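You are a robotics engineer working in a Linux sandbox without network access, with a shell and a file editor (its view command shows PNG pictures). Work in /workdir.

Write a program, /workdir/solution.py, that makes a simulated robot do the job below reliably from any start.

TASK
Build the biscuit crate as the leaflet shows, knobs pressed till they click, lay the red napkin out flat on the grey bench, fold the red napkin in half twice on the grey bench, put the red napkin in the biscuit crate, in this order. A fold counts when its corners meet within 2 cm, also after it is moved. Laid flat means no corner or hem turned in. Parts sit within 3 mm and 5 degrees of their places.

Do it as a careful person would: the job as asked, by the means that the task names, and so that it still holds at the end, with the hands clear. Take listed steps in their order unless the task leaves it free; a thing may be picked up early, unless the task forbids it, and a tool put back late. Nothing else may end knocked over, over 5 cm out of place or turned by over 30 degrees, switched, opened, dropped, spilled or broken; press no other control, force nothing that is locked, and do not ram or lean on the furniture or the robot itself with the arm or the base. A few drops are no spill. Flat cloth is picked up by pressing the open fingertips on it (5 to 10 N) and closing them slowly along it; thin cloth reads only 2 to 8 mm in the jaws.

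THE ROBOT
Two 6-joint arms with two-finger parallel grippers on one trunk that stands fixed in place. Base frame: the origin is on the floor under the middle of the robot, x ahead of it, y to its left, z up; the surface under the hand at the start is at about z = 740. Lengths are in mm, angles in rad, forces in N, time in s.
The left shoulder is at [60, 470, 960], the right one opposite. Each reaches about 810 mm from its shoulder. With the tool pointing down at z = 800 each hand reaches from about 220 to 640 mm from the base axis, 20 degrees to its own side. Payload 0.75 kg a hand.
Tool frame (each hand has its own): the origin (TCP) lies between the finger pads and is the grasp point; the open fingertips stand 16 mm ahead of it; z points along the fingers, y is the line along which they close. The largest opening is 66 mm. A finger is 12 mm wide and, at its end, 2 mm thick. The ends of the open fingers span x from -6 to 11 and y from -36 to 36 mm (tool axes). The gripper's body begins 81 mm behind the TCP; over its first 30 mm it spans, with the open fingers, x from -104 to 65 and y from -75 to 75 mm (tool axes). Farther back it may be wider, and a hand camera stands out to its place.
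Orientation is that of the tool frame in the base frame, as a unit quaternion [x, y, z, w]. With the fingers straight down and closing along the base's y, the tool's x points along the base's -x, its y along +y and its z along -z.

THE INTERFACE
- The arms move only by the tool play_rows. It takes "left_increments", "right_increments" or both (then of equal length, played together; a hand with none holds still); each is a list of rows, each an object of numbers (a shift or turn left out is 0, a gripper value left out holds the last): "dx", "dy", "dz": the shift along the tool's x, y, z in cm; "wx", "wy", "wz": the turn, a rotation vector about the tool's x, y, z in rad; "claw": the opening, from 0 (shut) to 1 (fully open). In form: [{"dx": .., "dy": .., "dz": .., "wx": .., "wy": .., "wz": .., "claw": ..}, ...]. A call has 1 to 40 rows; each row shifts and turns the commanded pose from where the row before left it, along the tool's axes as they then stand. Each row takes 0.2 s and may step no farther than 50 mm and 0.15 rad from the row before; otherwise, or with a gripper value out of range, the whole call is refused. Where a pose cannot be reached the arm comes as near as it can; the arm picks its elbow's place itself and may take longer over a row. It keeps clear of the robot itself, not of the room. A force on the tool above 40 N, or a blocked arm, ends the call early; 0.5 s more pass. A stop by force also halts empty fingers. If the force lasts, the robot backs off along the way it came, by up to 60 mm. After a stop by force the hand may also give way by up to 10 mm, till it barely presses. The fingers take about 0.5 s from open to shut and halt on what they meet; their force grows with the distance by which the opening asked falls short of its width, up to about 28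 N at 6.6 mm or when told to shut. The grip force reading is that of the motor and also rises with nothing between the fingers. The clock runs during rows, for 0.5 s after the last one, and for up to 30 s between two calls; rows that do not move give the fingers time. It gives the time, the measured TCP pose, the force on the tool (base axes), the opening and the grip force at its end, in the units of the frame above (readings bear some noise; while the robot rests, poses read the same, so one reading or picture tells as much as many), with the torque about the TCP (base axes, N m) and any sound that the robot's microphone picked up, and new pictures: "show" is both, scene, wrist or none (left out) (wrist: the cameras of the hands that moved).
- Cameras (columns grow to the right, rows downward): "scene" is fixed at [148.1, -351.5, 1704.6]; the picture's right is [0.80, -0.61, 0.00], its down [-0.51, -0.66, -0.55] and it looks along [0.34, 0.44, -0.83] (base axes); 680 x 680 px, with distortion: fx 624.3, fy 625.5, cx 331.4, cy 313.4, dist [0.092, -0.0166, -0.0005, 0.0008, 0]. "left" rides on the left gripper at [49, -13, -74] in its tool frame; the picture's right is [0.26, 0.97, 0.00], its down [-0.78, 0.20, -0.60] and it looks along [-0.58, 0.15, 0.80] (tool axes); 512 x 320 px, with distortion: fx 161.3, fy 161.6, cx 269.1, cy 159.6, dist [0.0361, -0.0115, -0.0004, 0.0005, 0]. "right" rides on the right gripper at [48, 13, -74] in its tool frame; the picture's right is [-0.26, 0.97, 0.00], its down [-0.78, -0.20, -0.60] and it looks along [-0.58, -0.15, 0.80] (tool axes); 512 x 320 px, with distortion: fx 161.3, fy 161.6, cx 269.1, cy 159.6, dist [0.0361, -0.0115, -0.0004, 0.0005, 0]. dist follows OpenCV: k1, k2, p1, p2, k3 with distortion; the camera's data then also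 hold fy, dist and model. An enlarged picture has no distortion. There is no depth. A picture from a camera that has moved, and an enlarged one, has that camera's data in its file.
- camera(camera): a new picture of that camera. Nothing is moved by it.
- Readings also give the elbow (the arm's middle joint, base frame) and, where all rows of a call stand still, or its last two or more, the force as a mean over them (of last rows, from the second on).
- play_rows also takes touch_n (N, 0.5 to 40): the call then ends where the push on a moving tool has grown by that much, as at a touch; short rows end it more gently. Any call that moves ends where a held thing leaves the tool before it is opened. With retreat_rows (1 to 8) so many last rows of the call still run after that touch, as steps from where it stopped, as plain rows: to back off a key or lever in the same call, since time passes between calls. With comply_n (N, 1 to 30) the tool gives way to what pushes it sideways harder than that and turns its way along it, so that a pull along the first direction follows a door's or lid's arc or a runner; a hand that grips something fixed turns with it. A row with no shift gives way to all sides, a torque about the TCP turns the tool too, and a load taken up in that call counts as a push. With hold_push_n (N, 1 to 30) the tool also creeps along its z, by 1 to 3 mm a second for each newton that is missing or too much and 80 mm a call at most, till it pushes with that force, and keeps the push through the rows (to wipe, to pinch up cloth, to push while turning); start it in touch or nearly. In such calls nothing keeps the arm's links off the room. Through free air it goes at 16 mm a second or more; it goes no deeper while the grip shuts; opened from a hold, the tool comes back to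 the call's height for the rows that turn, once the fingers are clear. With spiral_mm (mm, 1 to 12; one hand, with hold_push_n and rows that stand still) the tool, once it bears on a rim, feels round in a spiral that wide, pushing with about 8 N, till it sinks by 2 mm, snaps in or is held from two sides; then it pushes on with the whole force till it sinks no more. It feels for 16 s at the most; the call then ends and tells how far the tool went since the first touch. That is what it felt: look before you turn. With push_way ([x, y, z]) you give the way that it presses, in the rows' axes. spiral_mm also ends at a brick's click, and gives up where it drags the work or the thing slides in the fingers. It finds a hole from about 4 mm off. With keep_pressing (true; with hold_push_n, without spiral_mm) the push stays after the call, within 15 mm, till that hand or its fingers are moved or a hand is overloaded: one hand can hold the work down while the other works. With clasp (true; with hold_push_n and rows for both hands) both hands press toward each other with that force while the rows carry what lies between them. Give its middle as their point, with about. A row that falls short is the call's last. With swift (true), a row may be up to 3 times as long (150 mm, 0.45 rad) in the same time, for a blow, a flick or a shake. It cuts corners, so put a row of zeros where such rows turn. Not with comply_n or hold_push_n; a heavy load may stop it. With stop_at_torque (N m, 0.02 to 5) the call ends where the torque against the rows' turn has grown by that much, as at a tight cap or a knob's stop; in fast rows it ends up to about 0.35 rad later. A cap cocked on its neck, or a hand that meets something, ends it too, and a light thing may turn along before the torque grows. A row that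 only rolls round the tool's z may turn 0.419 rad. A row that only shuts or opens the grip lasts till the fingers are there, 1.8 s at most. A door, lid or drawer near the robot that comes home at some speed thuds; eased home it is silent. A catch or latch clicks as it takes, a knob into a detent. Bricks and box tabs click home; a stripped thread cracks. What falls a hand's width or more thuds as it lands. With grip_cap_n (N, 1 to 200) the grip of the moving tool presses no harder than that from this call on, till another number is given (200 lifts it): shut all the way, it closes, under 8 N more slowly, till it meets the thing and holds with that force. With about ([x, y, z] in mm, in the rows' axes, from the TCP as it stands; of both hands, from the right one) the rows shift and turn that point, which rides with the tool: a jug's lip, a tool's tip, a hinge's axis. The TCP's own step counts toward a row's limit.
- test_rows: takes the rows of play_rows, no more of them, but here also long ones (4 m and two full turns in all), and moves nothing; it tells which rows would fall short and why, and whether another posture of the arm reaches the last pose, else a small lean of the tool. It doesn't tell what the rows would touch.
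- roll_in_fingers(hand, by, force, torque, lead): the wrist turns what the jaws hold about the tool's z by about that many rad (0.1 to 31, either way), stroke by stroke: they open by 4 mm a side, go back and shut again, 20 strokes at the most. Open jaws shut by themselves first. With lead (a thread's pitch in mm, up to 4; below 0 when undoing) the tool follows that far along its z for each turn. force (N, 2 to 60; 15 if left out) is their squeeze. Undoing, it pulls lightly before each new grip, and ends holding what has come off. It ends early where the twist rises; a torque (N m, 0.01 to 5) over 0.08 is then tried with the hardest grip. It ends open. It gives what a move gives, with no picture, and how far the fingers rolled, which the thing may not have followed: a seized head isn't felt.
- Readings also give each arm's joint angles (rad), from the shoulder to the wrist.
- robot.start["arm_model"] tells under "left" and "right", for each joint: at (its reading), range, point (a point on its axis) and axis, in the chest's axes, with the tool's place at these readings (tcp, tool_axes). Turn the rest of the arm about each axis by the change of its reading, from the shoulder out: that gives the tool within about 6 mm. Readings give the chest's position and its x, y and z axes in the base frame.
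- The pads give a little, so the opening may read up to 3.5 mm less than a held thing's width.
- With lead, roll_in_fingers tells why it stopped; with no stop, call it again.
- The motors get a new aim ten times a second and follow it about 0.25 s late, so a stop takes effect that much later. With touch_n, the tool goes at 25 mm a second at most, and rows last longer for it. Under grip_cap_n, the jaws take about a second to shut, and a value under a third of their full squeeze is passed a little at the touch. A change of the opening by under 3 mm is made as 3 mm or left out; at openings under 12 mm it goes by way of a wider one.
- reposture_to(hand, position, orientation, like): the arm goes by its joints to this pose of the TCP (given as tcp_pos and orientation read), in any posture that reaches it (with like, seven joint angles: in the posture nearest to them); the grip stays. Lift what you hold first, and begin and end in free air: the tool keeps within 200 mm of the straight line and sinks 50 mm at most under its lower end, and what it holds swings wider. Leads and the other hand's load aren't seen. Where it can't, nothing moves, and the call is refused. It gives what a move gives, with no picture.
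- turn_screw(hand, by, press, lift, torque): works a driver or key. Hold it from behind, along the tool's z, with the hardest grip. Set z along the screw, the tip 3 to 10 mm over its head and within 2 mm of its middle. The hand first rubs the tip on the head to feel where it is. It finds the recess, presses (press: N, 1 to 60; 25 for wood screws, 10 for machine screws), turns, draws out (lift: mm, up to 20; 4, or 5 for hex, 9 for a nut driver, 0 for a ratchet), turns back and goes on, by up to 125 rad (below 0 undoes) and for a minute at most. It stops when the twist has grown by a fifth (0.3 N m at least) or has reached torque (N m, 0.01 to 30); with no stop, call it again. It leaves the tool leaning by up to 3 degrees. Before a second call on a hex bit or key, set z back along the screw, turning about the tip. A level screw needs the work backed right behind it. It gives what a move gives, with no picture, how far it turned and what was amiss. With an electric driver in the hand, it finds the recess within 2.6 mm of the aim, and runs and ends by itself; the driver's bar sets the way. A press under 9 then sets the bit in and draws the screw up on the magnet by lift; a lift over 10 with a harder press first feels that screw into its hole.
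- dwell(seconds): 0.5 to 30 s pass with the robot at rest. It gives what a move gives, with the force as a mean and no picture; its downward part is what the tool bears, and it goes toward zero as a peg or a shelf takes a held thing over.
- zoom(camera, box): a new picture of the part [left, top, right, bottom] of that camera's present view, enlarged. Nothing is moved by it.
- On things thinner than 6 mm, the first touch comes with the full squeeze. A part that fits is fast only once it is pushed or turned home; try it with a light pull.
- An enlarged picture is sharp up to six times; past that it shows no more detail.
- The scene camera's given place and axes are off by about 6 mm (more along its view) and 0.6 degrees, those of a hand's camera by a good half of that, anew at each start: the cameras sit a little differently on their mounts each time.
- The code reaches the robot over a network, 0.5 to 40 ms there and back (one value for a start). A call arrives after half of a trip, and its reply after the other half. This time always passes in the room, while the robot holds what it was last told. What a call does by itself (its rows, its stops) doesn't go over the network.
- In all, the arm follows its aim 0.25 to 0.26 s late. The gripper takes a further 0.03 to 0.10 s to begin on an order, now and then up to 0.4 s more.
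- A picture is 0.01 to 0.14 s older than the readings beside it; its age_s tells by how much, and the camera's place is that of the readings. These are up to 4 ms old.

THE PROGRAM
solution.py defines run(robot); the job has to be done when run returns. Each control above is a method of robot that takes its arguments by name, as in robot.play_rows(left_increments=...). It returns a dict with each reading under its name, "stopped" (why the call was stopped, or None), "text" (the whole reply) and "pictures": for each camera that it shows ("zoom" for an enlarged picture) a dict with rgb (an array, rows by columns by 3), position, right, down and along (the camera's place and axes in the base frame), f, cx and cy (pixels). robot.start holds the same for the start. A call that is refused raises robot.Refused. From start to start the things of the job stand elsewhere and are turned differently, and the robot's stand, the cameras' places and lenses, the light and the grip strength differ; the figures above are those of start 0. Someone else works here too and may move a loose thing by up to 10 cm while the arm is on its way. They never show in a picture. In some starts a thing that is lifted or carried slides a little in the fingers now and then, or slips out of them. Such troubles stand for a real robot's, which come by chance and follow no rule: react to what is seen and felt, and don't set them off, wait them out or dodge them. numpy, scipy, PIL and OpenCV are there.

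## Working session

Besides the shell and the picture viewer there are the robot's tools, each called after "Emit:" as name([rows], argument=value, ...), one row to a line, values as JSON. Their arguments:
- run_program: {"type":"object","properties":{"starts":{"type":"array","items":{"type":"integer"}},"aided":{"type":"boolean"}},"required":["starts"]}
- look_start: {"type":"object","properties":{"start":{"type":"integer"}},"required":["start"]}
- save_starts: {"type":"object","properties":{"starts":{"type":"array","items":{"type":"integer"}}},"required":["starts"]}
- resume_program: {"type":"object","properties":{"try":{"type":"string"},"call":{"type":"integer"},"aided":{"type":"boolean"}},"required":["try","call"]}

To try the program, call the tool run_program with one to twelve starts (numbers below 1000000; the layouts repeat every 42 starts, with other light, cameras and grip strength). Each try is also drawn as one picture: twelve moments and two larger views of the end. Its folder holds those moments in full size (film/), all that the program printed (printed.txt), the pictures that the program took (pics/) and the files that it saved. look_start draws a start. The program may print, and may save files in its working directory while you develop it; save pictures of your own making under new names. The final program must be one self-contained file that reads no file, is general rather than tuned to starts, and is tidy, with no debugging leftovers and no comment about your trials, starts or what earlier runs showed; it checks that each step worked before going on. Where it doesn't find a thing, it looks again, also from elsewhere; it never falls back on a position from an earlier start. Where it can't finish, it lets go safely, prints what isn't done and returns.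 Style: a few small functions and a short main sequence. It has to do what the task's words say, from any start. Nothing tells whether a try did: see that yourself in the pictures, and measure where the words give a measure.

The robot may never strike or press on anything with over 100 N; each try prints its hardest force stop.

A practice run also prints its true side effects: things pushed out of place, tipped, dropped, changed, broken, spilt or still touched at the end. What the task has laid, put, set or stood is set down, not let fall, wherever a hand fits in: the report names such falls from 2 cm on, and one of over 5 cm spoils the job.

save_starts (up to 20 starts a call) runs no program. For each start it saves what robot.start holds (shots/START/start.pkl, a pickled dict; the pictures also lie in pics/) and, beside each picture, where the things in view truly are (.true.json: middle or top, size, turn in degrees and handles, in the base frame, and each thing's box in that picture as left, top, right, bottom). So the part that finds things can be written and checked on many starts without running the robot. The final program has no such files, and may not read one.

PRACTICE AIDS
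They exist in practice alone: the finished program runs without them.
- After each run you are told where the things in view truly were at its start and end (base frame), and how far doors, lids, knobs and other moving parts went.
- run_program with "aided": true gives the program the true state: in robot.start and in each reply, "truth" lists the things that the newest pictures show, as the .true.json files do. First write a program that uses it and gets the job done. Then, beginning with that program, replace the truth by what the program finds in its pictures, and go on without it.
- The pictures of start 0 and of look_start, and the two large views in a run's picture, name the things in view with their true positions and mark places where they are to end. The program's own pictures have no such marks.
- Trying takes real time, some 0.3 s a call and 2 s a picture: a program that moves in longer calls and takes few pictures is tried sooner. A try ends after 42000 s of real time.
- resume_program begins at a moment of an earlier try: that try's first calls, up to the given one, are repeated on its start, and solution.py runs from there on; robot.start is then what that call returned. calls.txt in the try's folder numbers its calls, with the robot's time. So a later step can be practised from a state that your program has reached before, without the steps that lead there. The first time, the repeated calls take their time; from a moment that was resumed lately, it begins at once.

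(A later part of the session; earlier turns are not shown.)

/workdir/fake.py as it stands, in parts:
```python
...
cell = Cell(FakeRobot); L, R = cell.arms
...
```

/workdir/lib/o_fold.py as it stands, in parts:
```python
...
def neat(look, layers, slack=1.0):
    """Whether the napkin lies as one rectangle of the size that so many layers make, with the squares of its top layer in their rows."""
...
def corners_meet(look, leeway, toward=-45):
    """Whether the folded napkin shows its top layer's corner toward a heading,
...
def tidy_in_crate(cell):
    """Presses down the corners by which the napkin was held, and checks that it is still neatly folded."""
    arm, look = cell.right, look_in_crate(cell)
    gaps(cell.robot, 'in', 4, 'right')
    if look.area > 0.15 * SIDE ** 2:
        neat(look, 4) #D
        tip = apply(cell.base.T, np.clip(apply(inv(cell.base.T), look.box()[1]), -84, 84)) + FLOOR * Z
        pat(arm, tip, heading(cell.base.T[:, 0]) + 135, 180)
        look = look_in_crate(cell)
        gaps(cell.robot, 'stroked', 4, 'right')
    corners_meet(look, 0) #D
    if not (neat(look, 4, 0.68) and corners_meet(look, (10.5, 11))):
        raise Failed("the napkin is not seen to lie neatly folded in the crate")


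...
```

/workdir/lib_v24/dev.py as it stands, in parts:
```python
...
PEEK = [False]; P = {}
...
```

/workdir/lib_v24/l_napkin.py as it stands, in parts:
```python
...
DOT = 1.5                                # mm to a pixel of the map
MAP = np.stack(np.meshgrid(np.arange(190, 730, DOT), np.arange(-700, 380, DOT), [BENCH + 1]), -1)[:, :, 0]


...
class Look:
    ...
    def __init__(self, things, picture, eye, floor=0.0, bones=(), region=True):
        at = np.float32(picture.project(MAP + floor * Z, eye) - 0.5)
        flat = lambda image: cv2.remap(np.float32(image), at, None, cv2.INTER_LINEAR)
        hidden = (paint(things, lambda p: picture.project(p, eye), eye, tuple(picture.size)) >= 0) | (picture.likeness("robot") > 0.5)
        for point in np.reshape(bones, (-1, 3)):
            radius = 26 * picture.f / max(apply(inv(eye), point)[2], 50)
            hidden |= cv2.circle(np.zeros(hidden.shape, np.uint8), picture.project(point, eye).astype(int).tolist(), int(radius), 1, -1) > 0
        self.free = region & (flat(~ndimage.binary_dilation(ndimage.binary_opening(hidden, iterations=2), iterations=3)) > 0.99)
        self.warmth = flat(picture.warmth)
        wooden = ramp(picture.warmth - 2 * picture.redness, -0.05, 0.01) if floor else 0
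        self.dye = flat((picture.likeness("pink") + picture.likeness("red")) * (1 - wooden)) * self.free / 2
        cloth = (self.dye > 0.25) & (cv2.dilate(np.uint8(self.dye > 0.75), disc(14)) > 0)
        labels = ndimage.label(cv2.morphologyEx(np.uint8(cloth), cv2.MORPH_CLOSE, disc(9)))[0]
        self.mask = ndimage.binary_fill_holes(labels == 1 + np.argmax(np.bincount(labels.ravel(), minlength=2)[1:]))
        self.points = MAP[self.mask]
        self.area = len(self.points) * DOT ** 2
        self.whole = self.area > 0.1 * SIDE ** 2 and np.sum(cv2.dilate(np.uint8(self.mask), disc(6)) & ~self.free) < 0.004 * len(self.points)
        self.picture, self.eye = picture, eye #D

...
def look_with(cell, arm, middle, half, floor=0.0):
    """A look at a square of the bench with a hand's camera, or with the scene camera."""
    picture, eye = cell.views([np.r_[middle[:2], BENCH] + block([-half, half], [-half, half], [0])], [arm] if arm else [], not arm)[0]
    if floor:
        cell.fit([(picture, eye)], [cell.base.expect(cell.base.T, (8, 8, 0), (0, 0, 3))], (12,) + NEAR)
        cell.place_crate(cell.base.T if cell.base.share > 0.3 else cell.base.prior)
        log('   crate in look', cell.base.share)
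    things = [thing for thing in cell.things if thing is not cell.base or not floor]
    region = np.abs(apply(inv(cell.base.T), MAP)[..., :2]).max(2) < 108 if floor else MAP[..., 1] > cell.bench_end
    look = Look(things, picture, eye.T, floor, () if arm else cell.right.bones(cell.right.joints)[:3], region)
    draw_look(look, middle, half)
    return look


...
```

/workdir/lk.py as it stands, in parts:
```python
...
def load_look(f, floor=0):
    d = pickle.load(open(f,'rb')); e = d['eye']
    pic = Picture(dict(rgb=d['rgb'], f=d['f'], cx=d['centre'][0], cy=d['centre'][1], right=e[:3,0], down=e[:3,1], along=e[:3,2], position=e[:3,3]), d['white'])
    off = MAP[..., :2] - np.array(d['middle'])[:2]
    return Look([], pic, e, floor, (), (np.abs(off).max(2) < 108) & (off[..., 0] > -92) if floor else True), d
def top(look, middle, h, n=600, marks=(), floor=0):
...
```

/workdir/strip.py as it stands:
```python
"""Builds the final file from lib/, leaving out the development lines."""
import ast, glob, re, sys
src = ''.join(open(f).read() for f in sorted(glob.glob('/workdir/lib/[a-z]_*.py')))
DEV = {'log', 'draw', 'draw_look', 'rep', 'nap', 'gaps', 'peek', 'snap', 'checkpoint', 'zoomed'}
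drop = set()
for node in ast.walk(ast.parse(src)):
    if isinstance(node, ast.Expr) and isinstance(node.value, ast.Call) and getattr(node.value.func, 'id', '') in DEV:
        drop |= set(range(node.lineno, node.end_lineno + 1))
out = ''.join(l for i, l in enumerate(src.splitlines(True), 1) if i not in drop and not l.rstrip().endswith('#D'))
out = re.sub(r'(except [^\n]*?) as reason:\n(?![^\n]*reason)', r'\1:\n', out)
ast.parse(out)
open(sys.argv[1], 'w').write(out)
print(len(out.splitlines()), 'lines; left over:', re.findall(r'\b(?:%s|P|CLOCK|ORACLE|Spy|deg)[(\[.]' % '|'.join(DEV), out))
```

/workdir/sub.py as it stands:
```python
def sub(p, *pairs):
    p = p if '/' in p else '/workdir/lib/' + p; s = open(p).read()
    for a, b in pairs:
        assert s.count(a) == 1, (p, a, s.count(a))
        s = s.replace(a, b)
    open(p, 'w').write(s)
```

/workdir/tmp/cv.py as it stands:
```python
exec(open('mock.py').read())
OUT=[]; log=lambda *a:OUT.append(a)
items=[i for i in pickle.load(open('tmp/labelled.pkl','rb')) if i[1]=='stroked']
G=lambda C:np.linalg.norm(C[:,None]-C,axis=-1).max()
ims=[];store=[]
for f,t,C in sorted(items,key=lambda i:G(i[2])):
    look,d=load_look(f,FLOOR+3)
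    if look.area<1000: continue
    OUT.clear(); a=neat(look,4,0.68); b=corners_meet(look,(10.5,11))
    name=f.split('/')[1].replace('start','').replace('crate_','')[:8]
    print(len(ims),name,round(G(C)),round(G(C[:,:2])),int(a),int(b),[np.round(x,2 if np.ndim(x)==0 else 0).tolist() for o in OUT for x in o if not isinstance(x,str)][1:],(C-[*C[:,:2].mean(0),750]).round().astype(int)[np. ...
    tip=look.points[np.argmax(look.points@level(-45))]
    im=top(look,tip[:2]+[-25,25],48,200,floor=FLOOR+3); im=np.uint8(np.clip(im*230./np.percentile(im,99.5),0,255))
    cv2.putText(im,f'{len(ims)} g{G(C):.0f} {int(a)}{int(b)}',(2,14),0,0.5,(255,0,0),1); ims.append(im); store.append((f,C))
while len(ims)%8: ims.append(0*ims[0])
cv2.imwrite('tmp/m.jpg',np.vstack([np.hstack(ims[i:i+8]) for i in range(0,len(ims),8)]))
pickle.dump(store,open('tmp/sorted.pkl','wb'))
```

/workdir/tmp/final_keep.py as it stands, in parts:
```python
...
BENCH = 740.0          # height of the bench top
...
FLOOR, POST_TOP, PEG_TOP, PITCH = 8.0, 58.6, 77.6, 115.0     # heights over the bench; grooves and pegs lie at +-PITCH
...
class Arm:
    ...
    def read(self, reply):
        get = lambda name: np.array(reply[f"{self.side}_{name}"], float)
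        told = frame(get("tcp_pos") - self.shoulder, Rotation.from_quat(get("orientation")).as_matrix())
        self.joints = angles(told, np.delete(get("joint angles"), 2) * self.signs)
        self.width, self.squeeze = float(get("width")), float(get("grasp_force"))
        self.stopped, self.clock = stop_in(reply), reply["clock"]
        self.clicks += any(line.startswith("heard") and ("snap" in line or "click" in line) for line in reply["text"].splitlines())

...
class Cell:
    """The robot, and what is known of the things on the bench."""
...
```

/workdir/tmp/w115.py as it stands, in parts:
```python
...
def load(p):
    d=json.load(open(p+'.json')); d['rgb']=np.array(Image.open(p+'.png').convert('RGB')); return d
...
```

View /workdir/tmp/m.jpg

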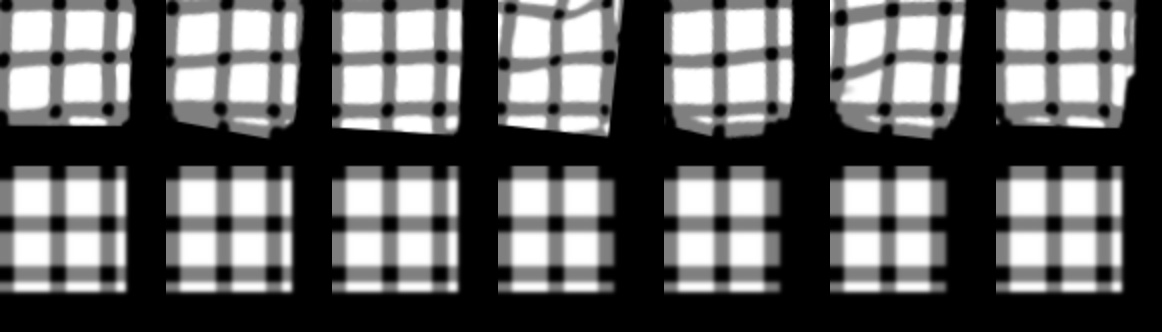

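```bash
cd /workdir && grep -n "MAP\b" lib/[a-z]_*.py | grep -v "^lib/l_napkin" | cut -c1-170; grep -n "Look(" lib/[a-z]_*.py | cut -c1-150; cat > tmp/e.py <<'EOF'
from sub import sub
sub('l_napkin.py',("""MAP = np.stack(np.meshgrid(np.arange(190, 730, DOT), np.arange(-700, 380, DOT), [BENCH + 1]), -1)[:, :, 0]
""","""MAP = np.stack(np.meshgrid(np.arange(190, 775, DOT), np.arange(-700, 380, DOT), [BENCH + 1]), -1)[:, :, 0]
IN_FRONT = MAP[..., 0] < 730             # the part of it that is short of the leaflet
"""),
("& ~self.free) < 0.004","& ~self.free & IN_FRONT) < 0.004"),
("if floor else MAP[..., 1] > cell.bench_end","if floor else IN_FRONT & (MAP[..., 1] > cell.bench_end)"))
EOF
PYTHONPATH=. python3 tmp/e.py; sed -i 's/if floor else True), d/if floor else IN_FRONT), d/' lk.py; python3 tmp/cv.py | sed 's/\.0\b//g; s/, /,/g' | awk '{print $1,$2,$3,$5,$6,$7}'; cat > tmp/un.py <<'EOF'
exec(open('mock.py').read())
import glob
OUT=[]; log=lambda *a:OUT.append(a)
S=[s[0] for s in pickle.load(open('tmp/sorted.pkl','rb'))]
for f in sorted(glob.glob('tmp/crate_1*.pkl')):
    if f not in S:
        look,d=load_look(f,FLOOR+3); OUT.clear(); a=neat(look,4,0.68); b=corners_meet(look,(10.5,11))
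        print(f[10:18],int(a),int(b),[np.round(x,2 if np.ndim(x)==0 else 0).tolist() for o in OUT for x in o if not isinstance(x,str)][1:])
EOF
python3 tmp/un.py | sed 's/\.0\b//g; s/, /,/g'
```

```text
lib/n_flat.py:153:    inside = MAP[cv2.erode(np.uint8(look.mask), disc(22)) > 0]
lib/o_fold.py:198:    cell.bench_end, ys = -np.inf, MAP[:, 0, 1]
lib/o_fold.py:201:        seen = look.free & (np.abs(MAP[..., 0] - LANE) < 70)
lib/l_napkin.py:165:    look = Look(things, picture, eye.T, floor, () if arm else cell.right.bones(cell.right.joints)[:3], region)
0 126_1936 7 1 1 [13,13,[-9,4,5,7],0.12,[-3,2]]
1 170_124 9 1 1 [21,16,[5,8,8,9],0.12,[1,8]]
2 165_66 12 1 1 [16,16,[-6,5,6,8],0.15,[2,2]]
3 128_1714 12 1 1 [19,16,[-0,3,11,13],0.13,[10,7]]
4 134_1164 12 0 1 [14,13,[-17,3,6,13],0.14,[2,5]]
5 165_57 13 1 1 [21,16,[6,7,8,11],0.1,[5,8]]
6 168_124 13 1 0 [15,13,[-6,5,7,9],0.11,[2,13]]
7 157_13 13 1 0 [21,16,[-4,6,11,18],0.12,[11,11]]
8 132_1590 14 1 1 [16,16,[0,6,7,7],0.14,[-1,5]]
9 168_119 15 0 0 [10,9,[-26,-2,4,9],0.2,[3,29]]
10 166_96 16 0 1 [13,13,[-19,4,10,11],0.15,[2,8]]
11 165_57 16 1 1 [19,16,[3,4,9,11],0.12,[2,7]]
12 166_86 17 1 1 [16,16,[4,6,8,10],0.14,[5,3]]
13 133_1209 17 1 0 [15,15,[6,6,8,13],0.15,[-3,12]]
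14 166_104 17 1 1 [17,16,[3,6,6,9],0.13,[10,8]]
15 135_1659 17 1 0 [17,14,[-6,5,8,9],0.14,[4,11]]
16 166_85 17 1 0 [9,7,[-4,1,9,13]]
17 168_105 18 1 0 [20,17,[1,4,4,5],0.28,[2,-13]]
18 165_48 19 1 1 [17,16,[5,8,9,10],0.15,[4,5]]
19 165_50 19 1 0 [9,8,[-6,1,3,6]]
20 158_83 20 0 0 [12,9,[-18,2,6,9],0.12,[5,29]]
21 131_1099 20 1 1 [20,16,[-1,7,8,10],0.14,[2,10]]
22 166_84 20 0 0 [18,16,[-6,6,8,19],0.33,[6,-12]]
23 166_100 20 0 1 [13,12,[-35,8,11,12],0.15,[9,10]]
24 168_111 20 1 1 [16,13,[-15,7,7,8],0.12,[4,8]]
25 165_72 20 1 0 [17,14,[1,7,7,9],0.15,[36,7]]
26 168_124 21 0 1 [11,11,[-30,3,9,12],0.12,[2,7]]
27 165_60 22 0 1 [13,12,[-19,3,4,10],0.13,[-1,11]]
28 165_64 22 0 1 [15,15,[-21,4,6,7],0.11,[2,7]]
29 168_105 22 0 1 [11,10,[-42,-10,-4,9],0.13,[-1,-1]]
30 166_96 23 0 0 [17,16,[1,6,11,19],0.13,[16,5]]
31 148_13 23 1 1 [17,16,[-1,1,3,10],0.12,[4,7]]
32 158_78 24 1 0 [17,14,[-2,2,6,7],0.15,[15,13]]
33 168_122 24 0 1 [16,12,[-22,6,10,13],0.14,[2,10]]
34 137_3669 26 1 0 [15,15,[5,9,9,12],0.14,[2,14]]
35 165_72 26 1 0 [15,15,[-5,6,7,10],0.24,[-4,3]]
36 168_112 26 0 1 [15,15,[11,11,13,14],0.17,[9,10]]
37 168_118 26 1 1 [18,16,[0,5,8,10],0.13,[1,4]]
38 168_125 29 0 1 [15,15,[-29,-0,1,16],0.12,[9,3]]
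39 168_118 30 1 1 [15,14,[-4,5,7,13],0.13,[-1,7]]
40 130_1150 30 1 1 [16,16,[4,9,10,14],0.13,[-1,4]]
41 166_85 30 0 0 [8,7]
42 166_84 30 1 0 [14,13,[-3,5,7,8],0.13,[-1,20]]
43 166_91 33 1 0 [18,15,[-9,6,7,10],0.29,[20,-13]]
44 168_109 33 1 0 [15,15,[3,4,6,12],0.15,[-1,22]]
45 158_68 37 1 0 [17,15,[-9,4,8,9],0.14,[11,11]]
46 136_1764 42 1 1 [16,16,[2,2,10,14],0.12,[6,0]]
47 168_125 44 1 0 [14,13,[-14,6,10,11],0.21,[2,15]]
48 158_56 46 0 0 [14,11,[-15,3,19,23],0.18,[17,10]]
49 168_107 56 1 0 [16,14,[6,7,7,13],0.23,[-13,36]]
50 155_13 94 0 0 [14,8,[-12,14,16,30]]
51 158_71 228 0 0 [12,7,[-20,0,10,31]]
126_1525 1 0 [15,15,[-8,9,10,12],0.16,[0,14]]
127_1377 0 1 [16,13,[-20,4,8,10],0.13,[2,5]]
127_2693 0 1 [13,12,[-27,3,8,12],0.13,[2,5]]
127_3114 1 1 [16,16,[3,5,6,8],0.14,[-1,2]]
129_1258 0 0 [19,15,[1,3,7,19],0.15,[5,12]]
129_3156 1 0 [17,16,[7,9,10,10],0.15,[5,19]]
129_3594 1 0 [18,16,[4,5,9,16],0.12,[11,10]]
135_1176 1 0 [20,18,[5,9,11,16],0.31,[10,-12]]
136_1027 1 0 [18,17,[4,7,8,9],0.33,[6,-13]]
137_0980 1 0 [17,16,[5,7,9,12],0.15,[6,16]]
137_1993 1 0 [15,15,[4,4,7,8],0.11,[0,20]]
137_2705 0 0 [17,15,[2,4,6,29],0.15,[4,11]]
```

```bash
cd /workdir && cat > tmp/e.py <<'EOF'
from sub import sub
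sub('o_fold.py',("neat(look, 4, 0.68) and corners_meet(look, (10.5, 11))","neat(look, 4, 0.72) and corners_meet(look, (10.5, 12.5))"))
EOF
PYTHONPATH=. python3 tmp/e.py; cp tmp/final_keep.py tmp/solution_run173.py; python3 strip.py tmp/final_keep.py; cp -r lib lib_v25; cp tmp/final_keep.py solution.py; python3 tmp/chk.py | grep -v "^unused"; diff tmp/solution_run173.py tmp/final_keep.py; cat exp/full.py mk.sh; grep -n "has_time" lib/[a-z]_*.py; export OMP_NUM_THREADS=1 OPENBLAS_NUM_THREADS=1; sed -i 's/0\.68/0.72/; s/10\.5,11/10.5,12.5/' tmp/rc.py; (python3 tmp/rc.py 132 & python3 tmp/rc.py 137; wait)
```

```text
2581 lines; left over: ['log(', 'log(']
152
751c751
< PATIENCE = 7500.0                        # seconds after which nothing is begun anew
---
> PATIENCE = 15000.0                       # seconds after which nothing is begun anew
1520c1520,1521
< MAP = np.stack(np.meshgrid(np.arange(190, 730, DOT), np.arange(-700, 380, DOT), [BENCH + 1]), -1)[:, :, 0]
---
> MAP = np.stack(np.meshgrid(np.arange(190, 775, DOT), np.arange(-700, 380, DOT), [BENCH + 1]), -1)[:, :, 0]
> IN_FRONT = MAP[..., 0] < 730             # the part of it that is short of the leaflet
1571c1572
<         self.whole = self.area > 0.1 * SIDE ** 2 and np.sum(cv2.dilate(np.uint8(self.mask), disc(6)) & ~self.free) < 0.004 * len(self.points)
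---
>         self.whole = self.area > 0.1 * SIDE ** 2 and np.sum(cv2.dilate(np.uint8(self.mask), disc(6)) & ~self.free & IN_FRONT) < 0.004 * len(self.points)
1673c1674
<     region = np.abs(apply(inv(cell.base.T), MAP)[..., :2]).max(2) < 108 if floor else MAP[..., 1] > cell.bench_end
---
>     region = np.abs(apply(inv(cell.base.T), MAP)[..., :2]).max(2) < 108 if floor else IN_FRONT & (MAP[..., 1] > cell.bench_end)
2253,2255c2254,2256
< def corners_meet(look, leeway):
<     """Whether the twice folded napkin shows its top layer's corner at the far right,
<     with no other layer standing out beyond that by more than a leeway (to the right, and ahead)."""
---
> def corners_meet(look, leeway, toward=-45):
>     """Whether the folded napkin shows its top layer's corner toward a heading,
>     with no other layer standing out beyond its two hems by more than a leeway."""
2259,2260c2260,2262
<     turned = wrap(heading(grid_of(places)[1][0]), 90)
<     last, inside = np.r_[places[np.argmax(places @ level(turned - 45)[:2])], BENCH], -local[..., :2].min(-1)
---
>     toward += wrap(heading(grid_of(places)[1][0]), 90)
>     last, inside = np.r_[places[np.argmax(places @ level(toward)[:2])], BENCH], -local[..., :2].min(-1)
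>     napkin = look.dye * cv2.dilate(np.uint8(look.mask), disc(10))
2262c2264
<         dye = sample(look.dye, apply(frame(last, turn(Z, turned - 90 + twist)), local))
---
>         dye = sample(napkin, apply(frame(last, turn(Z, toward - 45 + twist)), local))
2266c2268,2269
<         fits.append((differs, np.percentile(beyond[(dye > 0.25) & (inside < 5)], 99.5, axis=0)))
---
>         cloth, red = (np.percentile(beyond[(dye > least) & (inside < 5)], 99.5, axis=0) for least in (0.25, 0.75))
>         fits.append((differs, cloth - np.minimum(red, 0) * cut))    # pale cloth beyond a red hem is another layer's
2344c2347,2348
<         corners = laid_corners(cell, 2)
---
>         look = find_napkin(cell, MIDDLE, 290)
>         corners = laid_corners(cell, 2, look)
2346a2351,2352
>         elif not all(corners_meet(look, 12, toward) for toward in (-45, -135)):
>             raise Failed("the corners of the napkin's first fold do not meet")
2382c2388
<     if not corners_meet(look, (19, 19)):
---
>     if not corners_meet(look, 19):
2479c2485
<     if not (neat(look, 4, 0.68) and corners_meet(look, (10.5, 11))):
---
>     if not (neat(look, 4, 0.72) and corners_meet(look, (10.5, 12.5))):


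PATIENCE = 2000.0; PEEK[0] = False
_build = build_crate
def build_crate(cell):
    try: _build(cell)
    except (Failed, cell.robot.Refused) as e:
        log('BUILD FAILED', e); print('BUILD FAILED', e); free_hands(cell)
def peeking(f):
    def g(*a):
        PEEK[0] = True
        try: return f(*a)
        finally: PEEK[0] = False
    return g
lay_double, fold_again, press_fold, put_in = map(peeking, (lay_double, fold_again, press_fold, put_in))
_tidy = tidy_in_crate
def tidy_in_crate(cell):
    peeking(_tidy)(cell)
    log('STOWED'); print('stowed', CLOCK)
    if CLOCK[0] < PATIENCE - 300 and 'truth' in cell.robot.start: raise Failed('once more')
#!/bin/bash
# usage: mk.sh exp-file
cd /workdir; cat lib/[a-z]_*.py lib/dev.py "$@" > solution.py; python3 -c "import ast;ast.parse(open('solution.py').read())"
lib/h_cell.py:28:    def has_time(self, overtime=0.0):
lib/n_flat.py:228:    while cell.has_time(400):
lib/p_main.py:34:            if attempt == tries - 1 or not cell.has_time():
132 1590 0.79 True True [4, 16, 16, [0.94, 2.58, 6.08, 9.65], 0.14, [-1.25, 4.75]]
137 980 0.72 True False [4, 17, 16, [5.23, 7.24, 9.09, 12.13], 0.15, [6.25, 15.75]]
137 1993 0.7 True False [4, 15, 15, [4.34, 4.34, 6.74, 8.24], 0.11, [0.25, 20.25]]
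137 2705 0.73 False True [4, 17, 15, [1.92, 4.67, 6.49, 32.7], 0.15, [3.75, 11.25]]
137 3669 0.73 True True [4, 15, 15, [5.37, 7.96, 8.83, 11.97], 0.14, [2.25, 12.0]]
```

```bash
cd /workdir && sed -i 's/(10.5, 12.5)/(10.5, 11)/' lib/o_fold.py && python3 strip.py tmp/final_keep.py && rm -r lib_v25 && cp -r lib lib_v25 && cat > exp/short.py <<'EOF'


PEEK[0] = False
Cell.has_time = lambda self, overtime=0.0: max(arm.clock for arm in self.arms) < 1750 + 0.5 * overtime
EOF
./mk.sh exp/short.py && tail -5 solution.py
```

```text
2581 lines; left over: ['log(', 'log(']
    if PEEK[0]: snap(cell.left, apply(F, [60, 0, 60]), tag, 130)


PEEK[0] = False
Cell.has_time = lambda self, overtime=0.0: max(arm.clock for arm in self.arms) < 1750 + 0.5 * overtime
```

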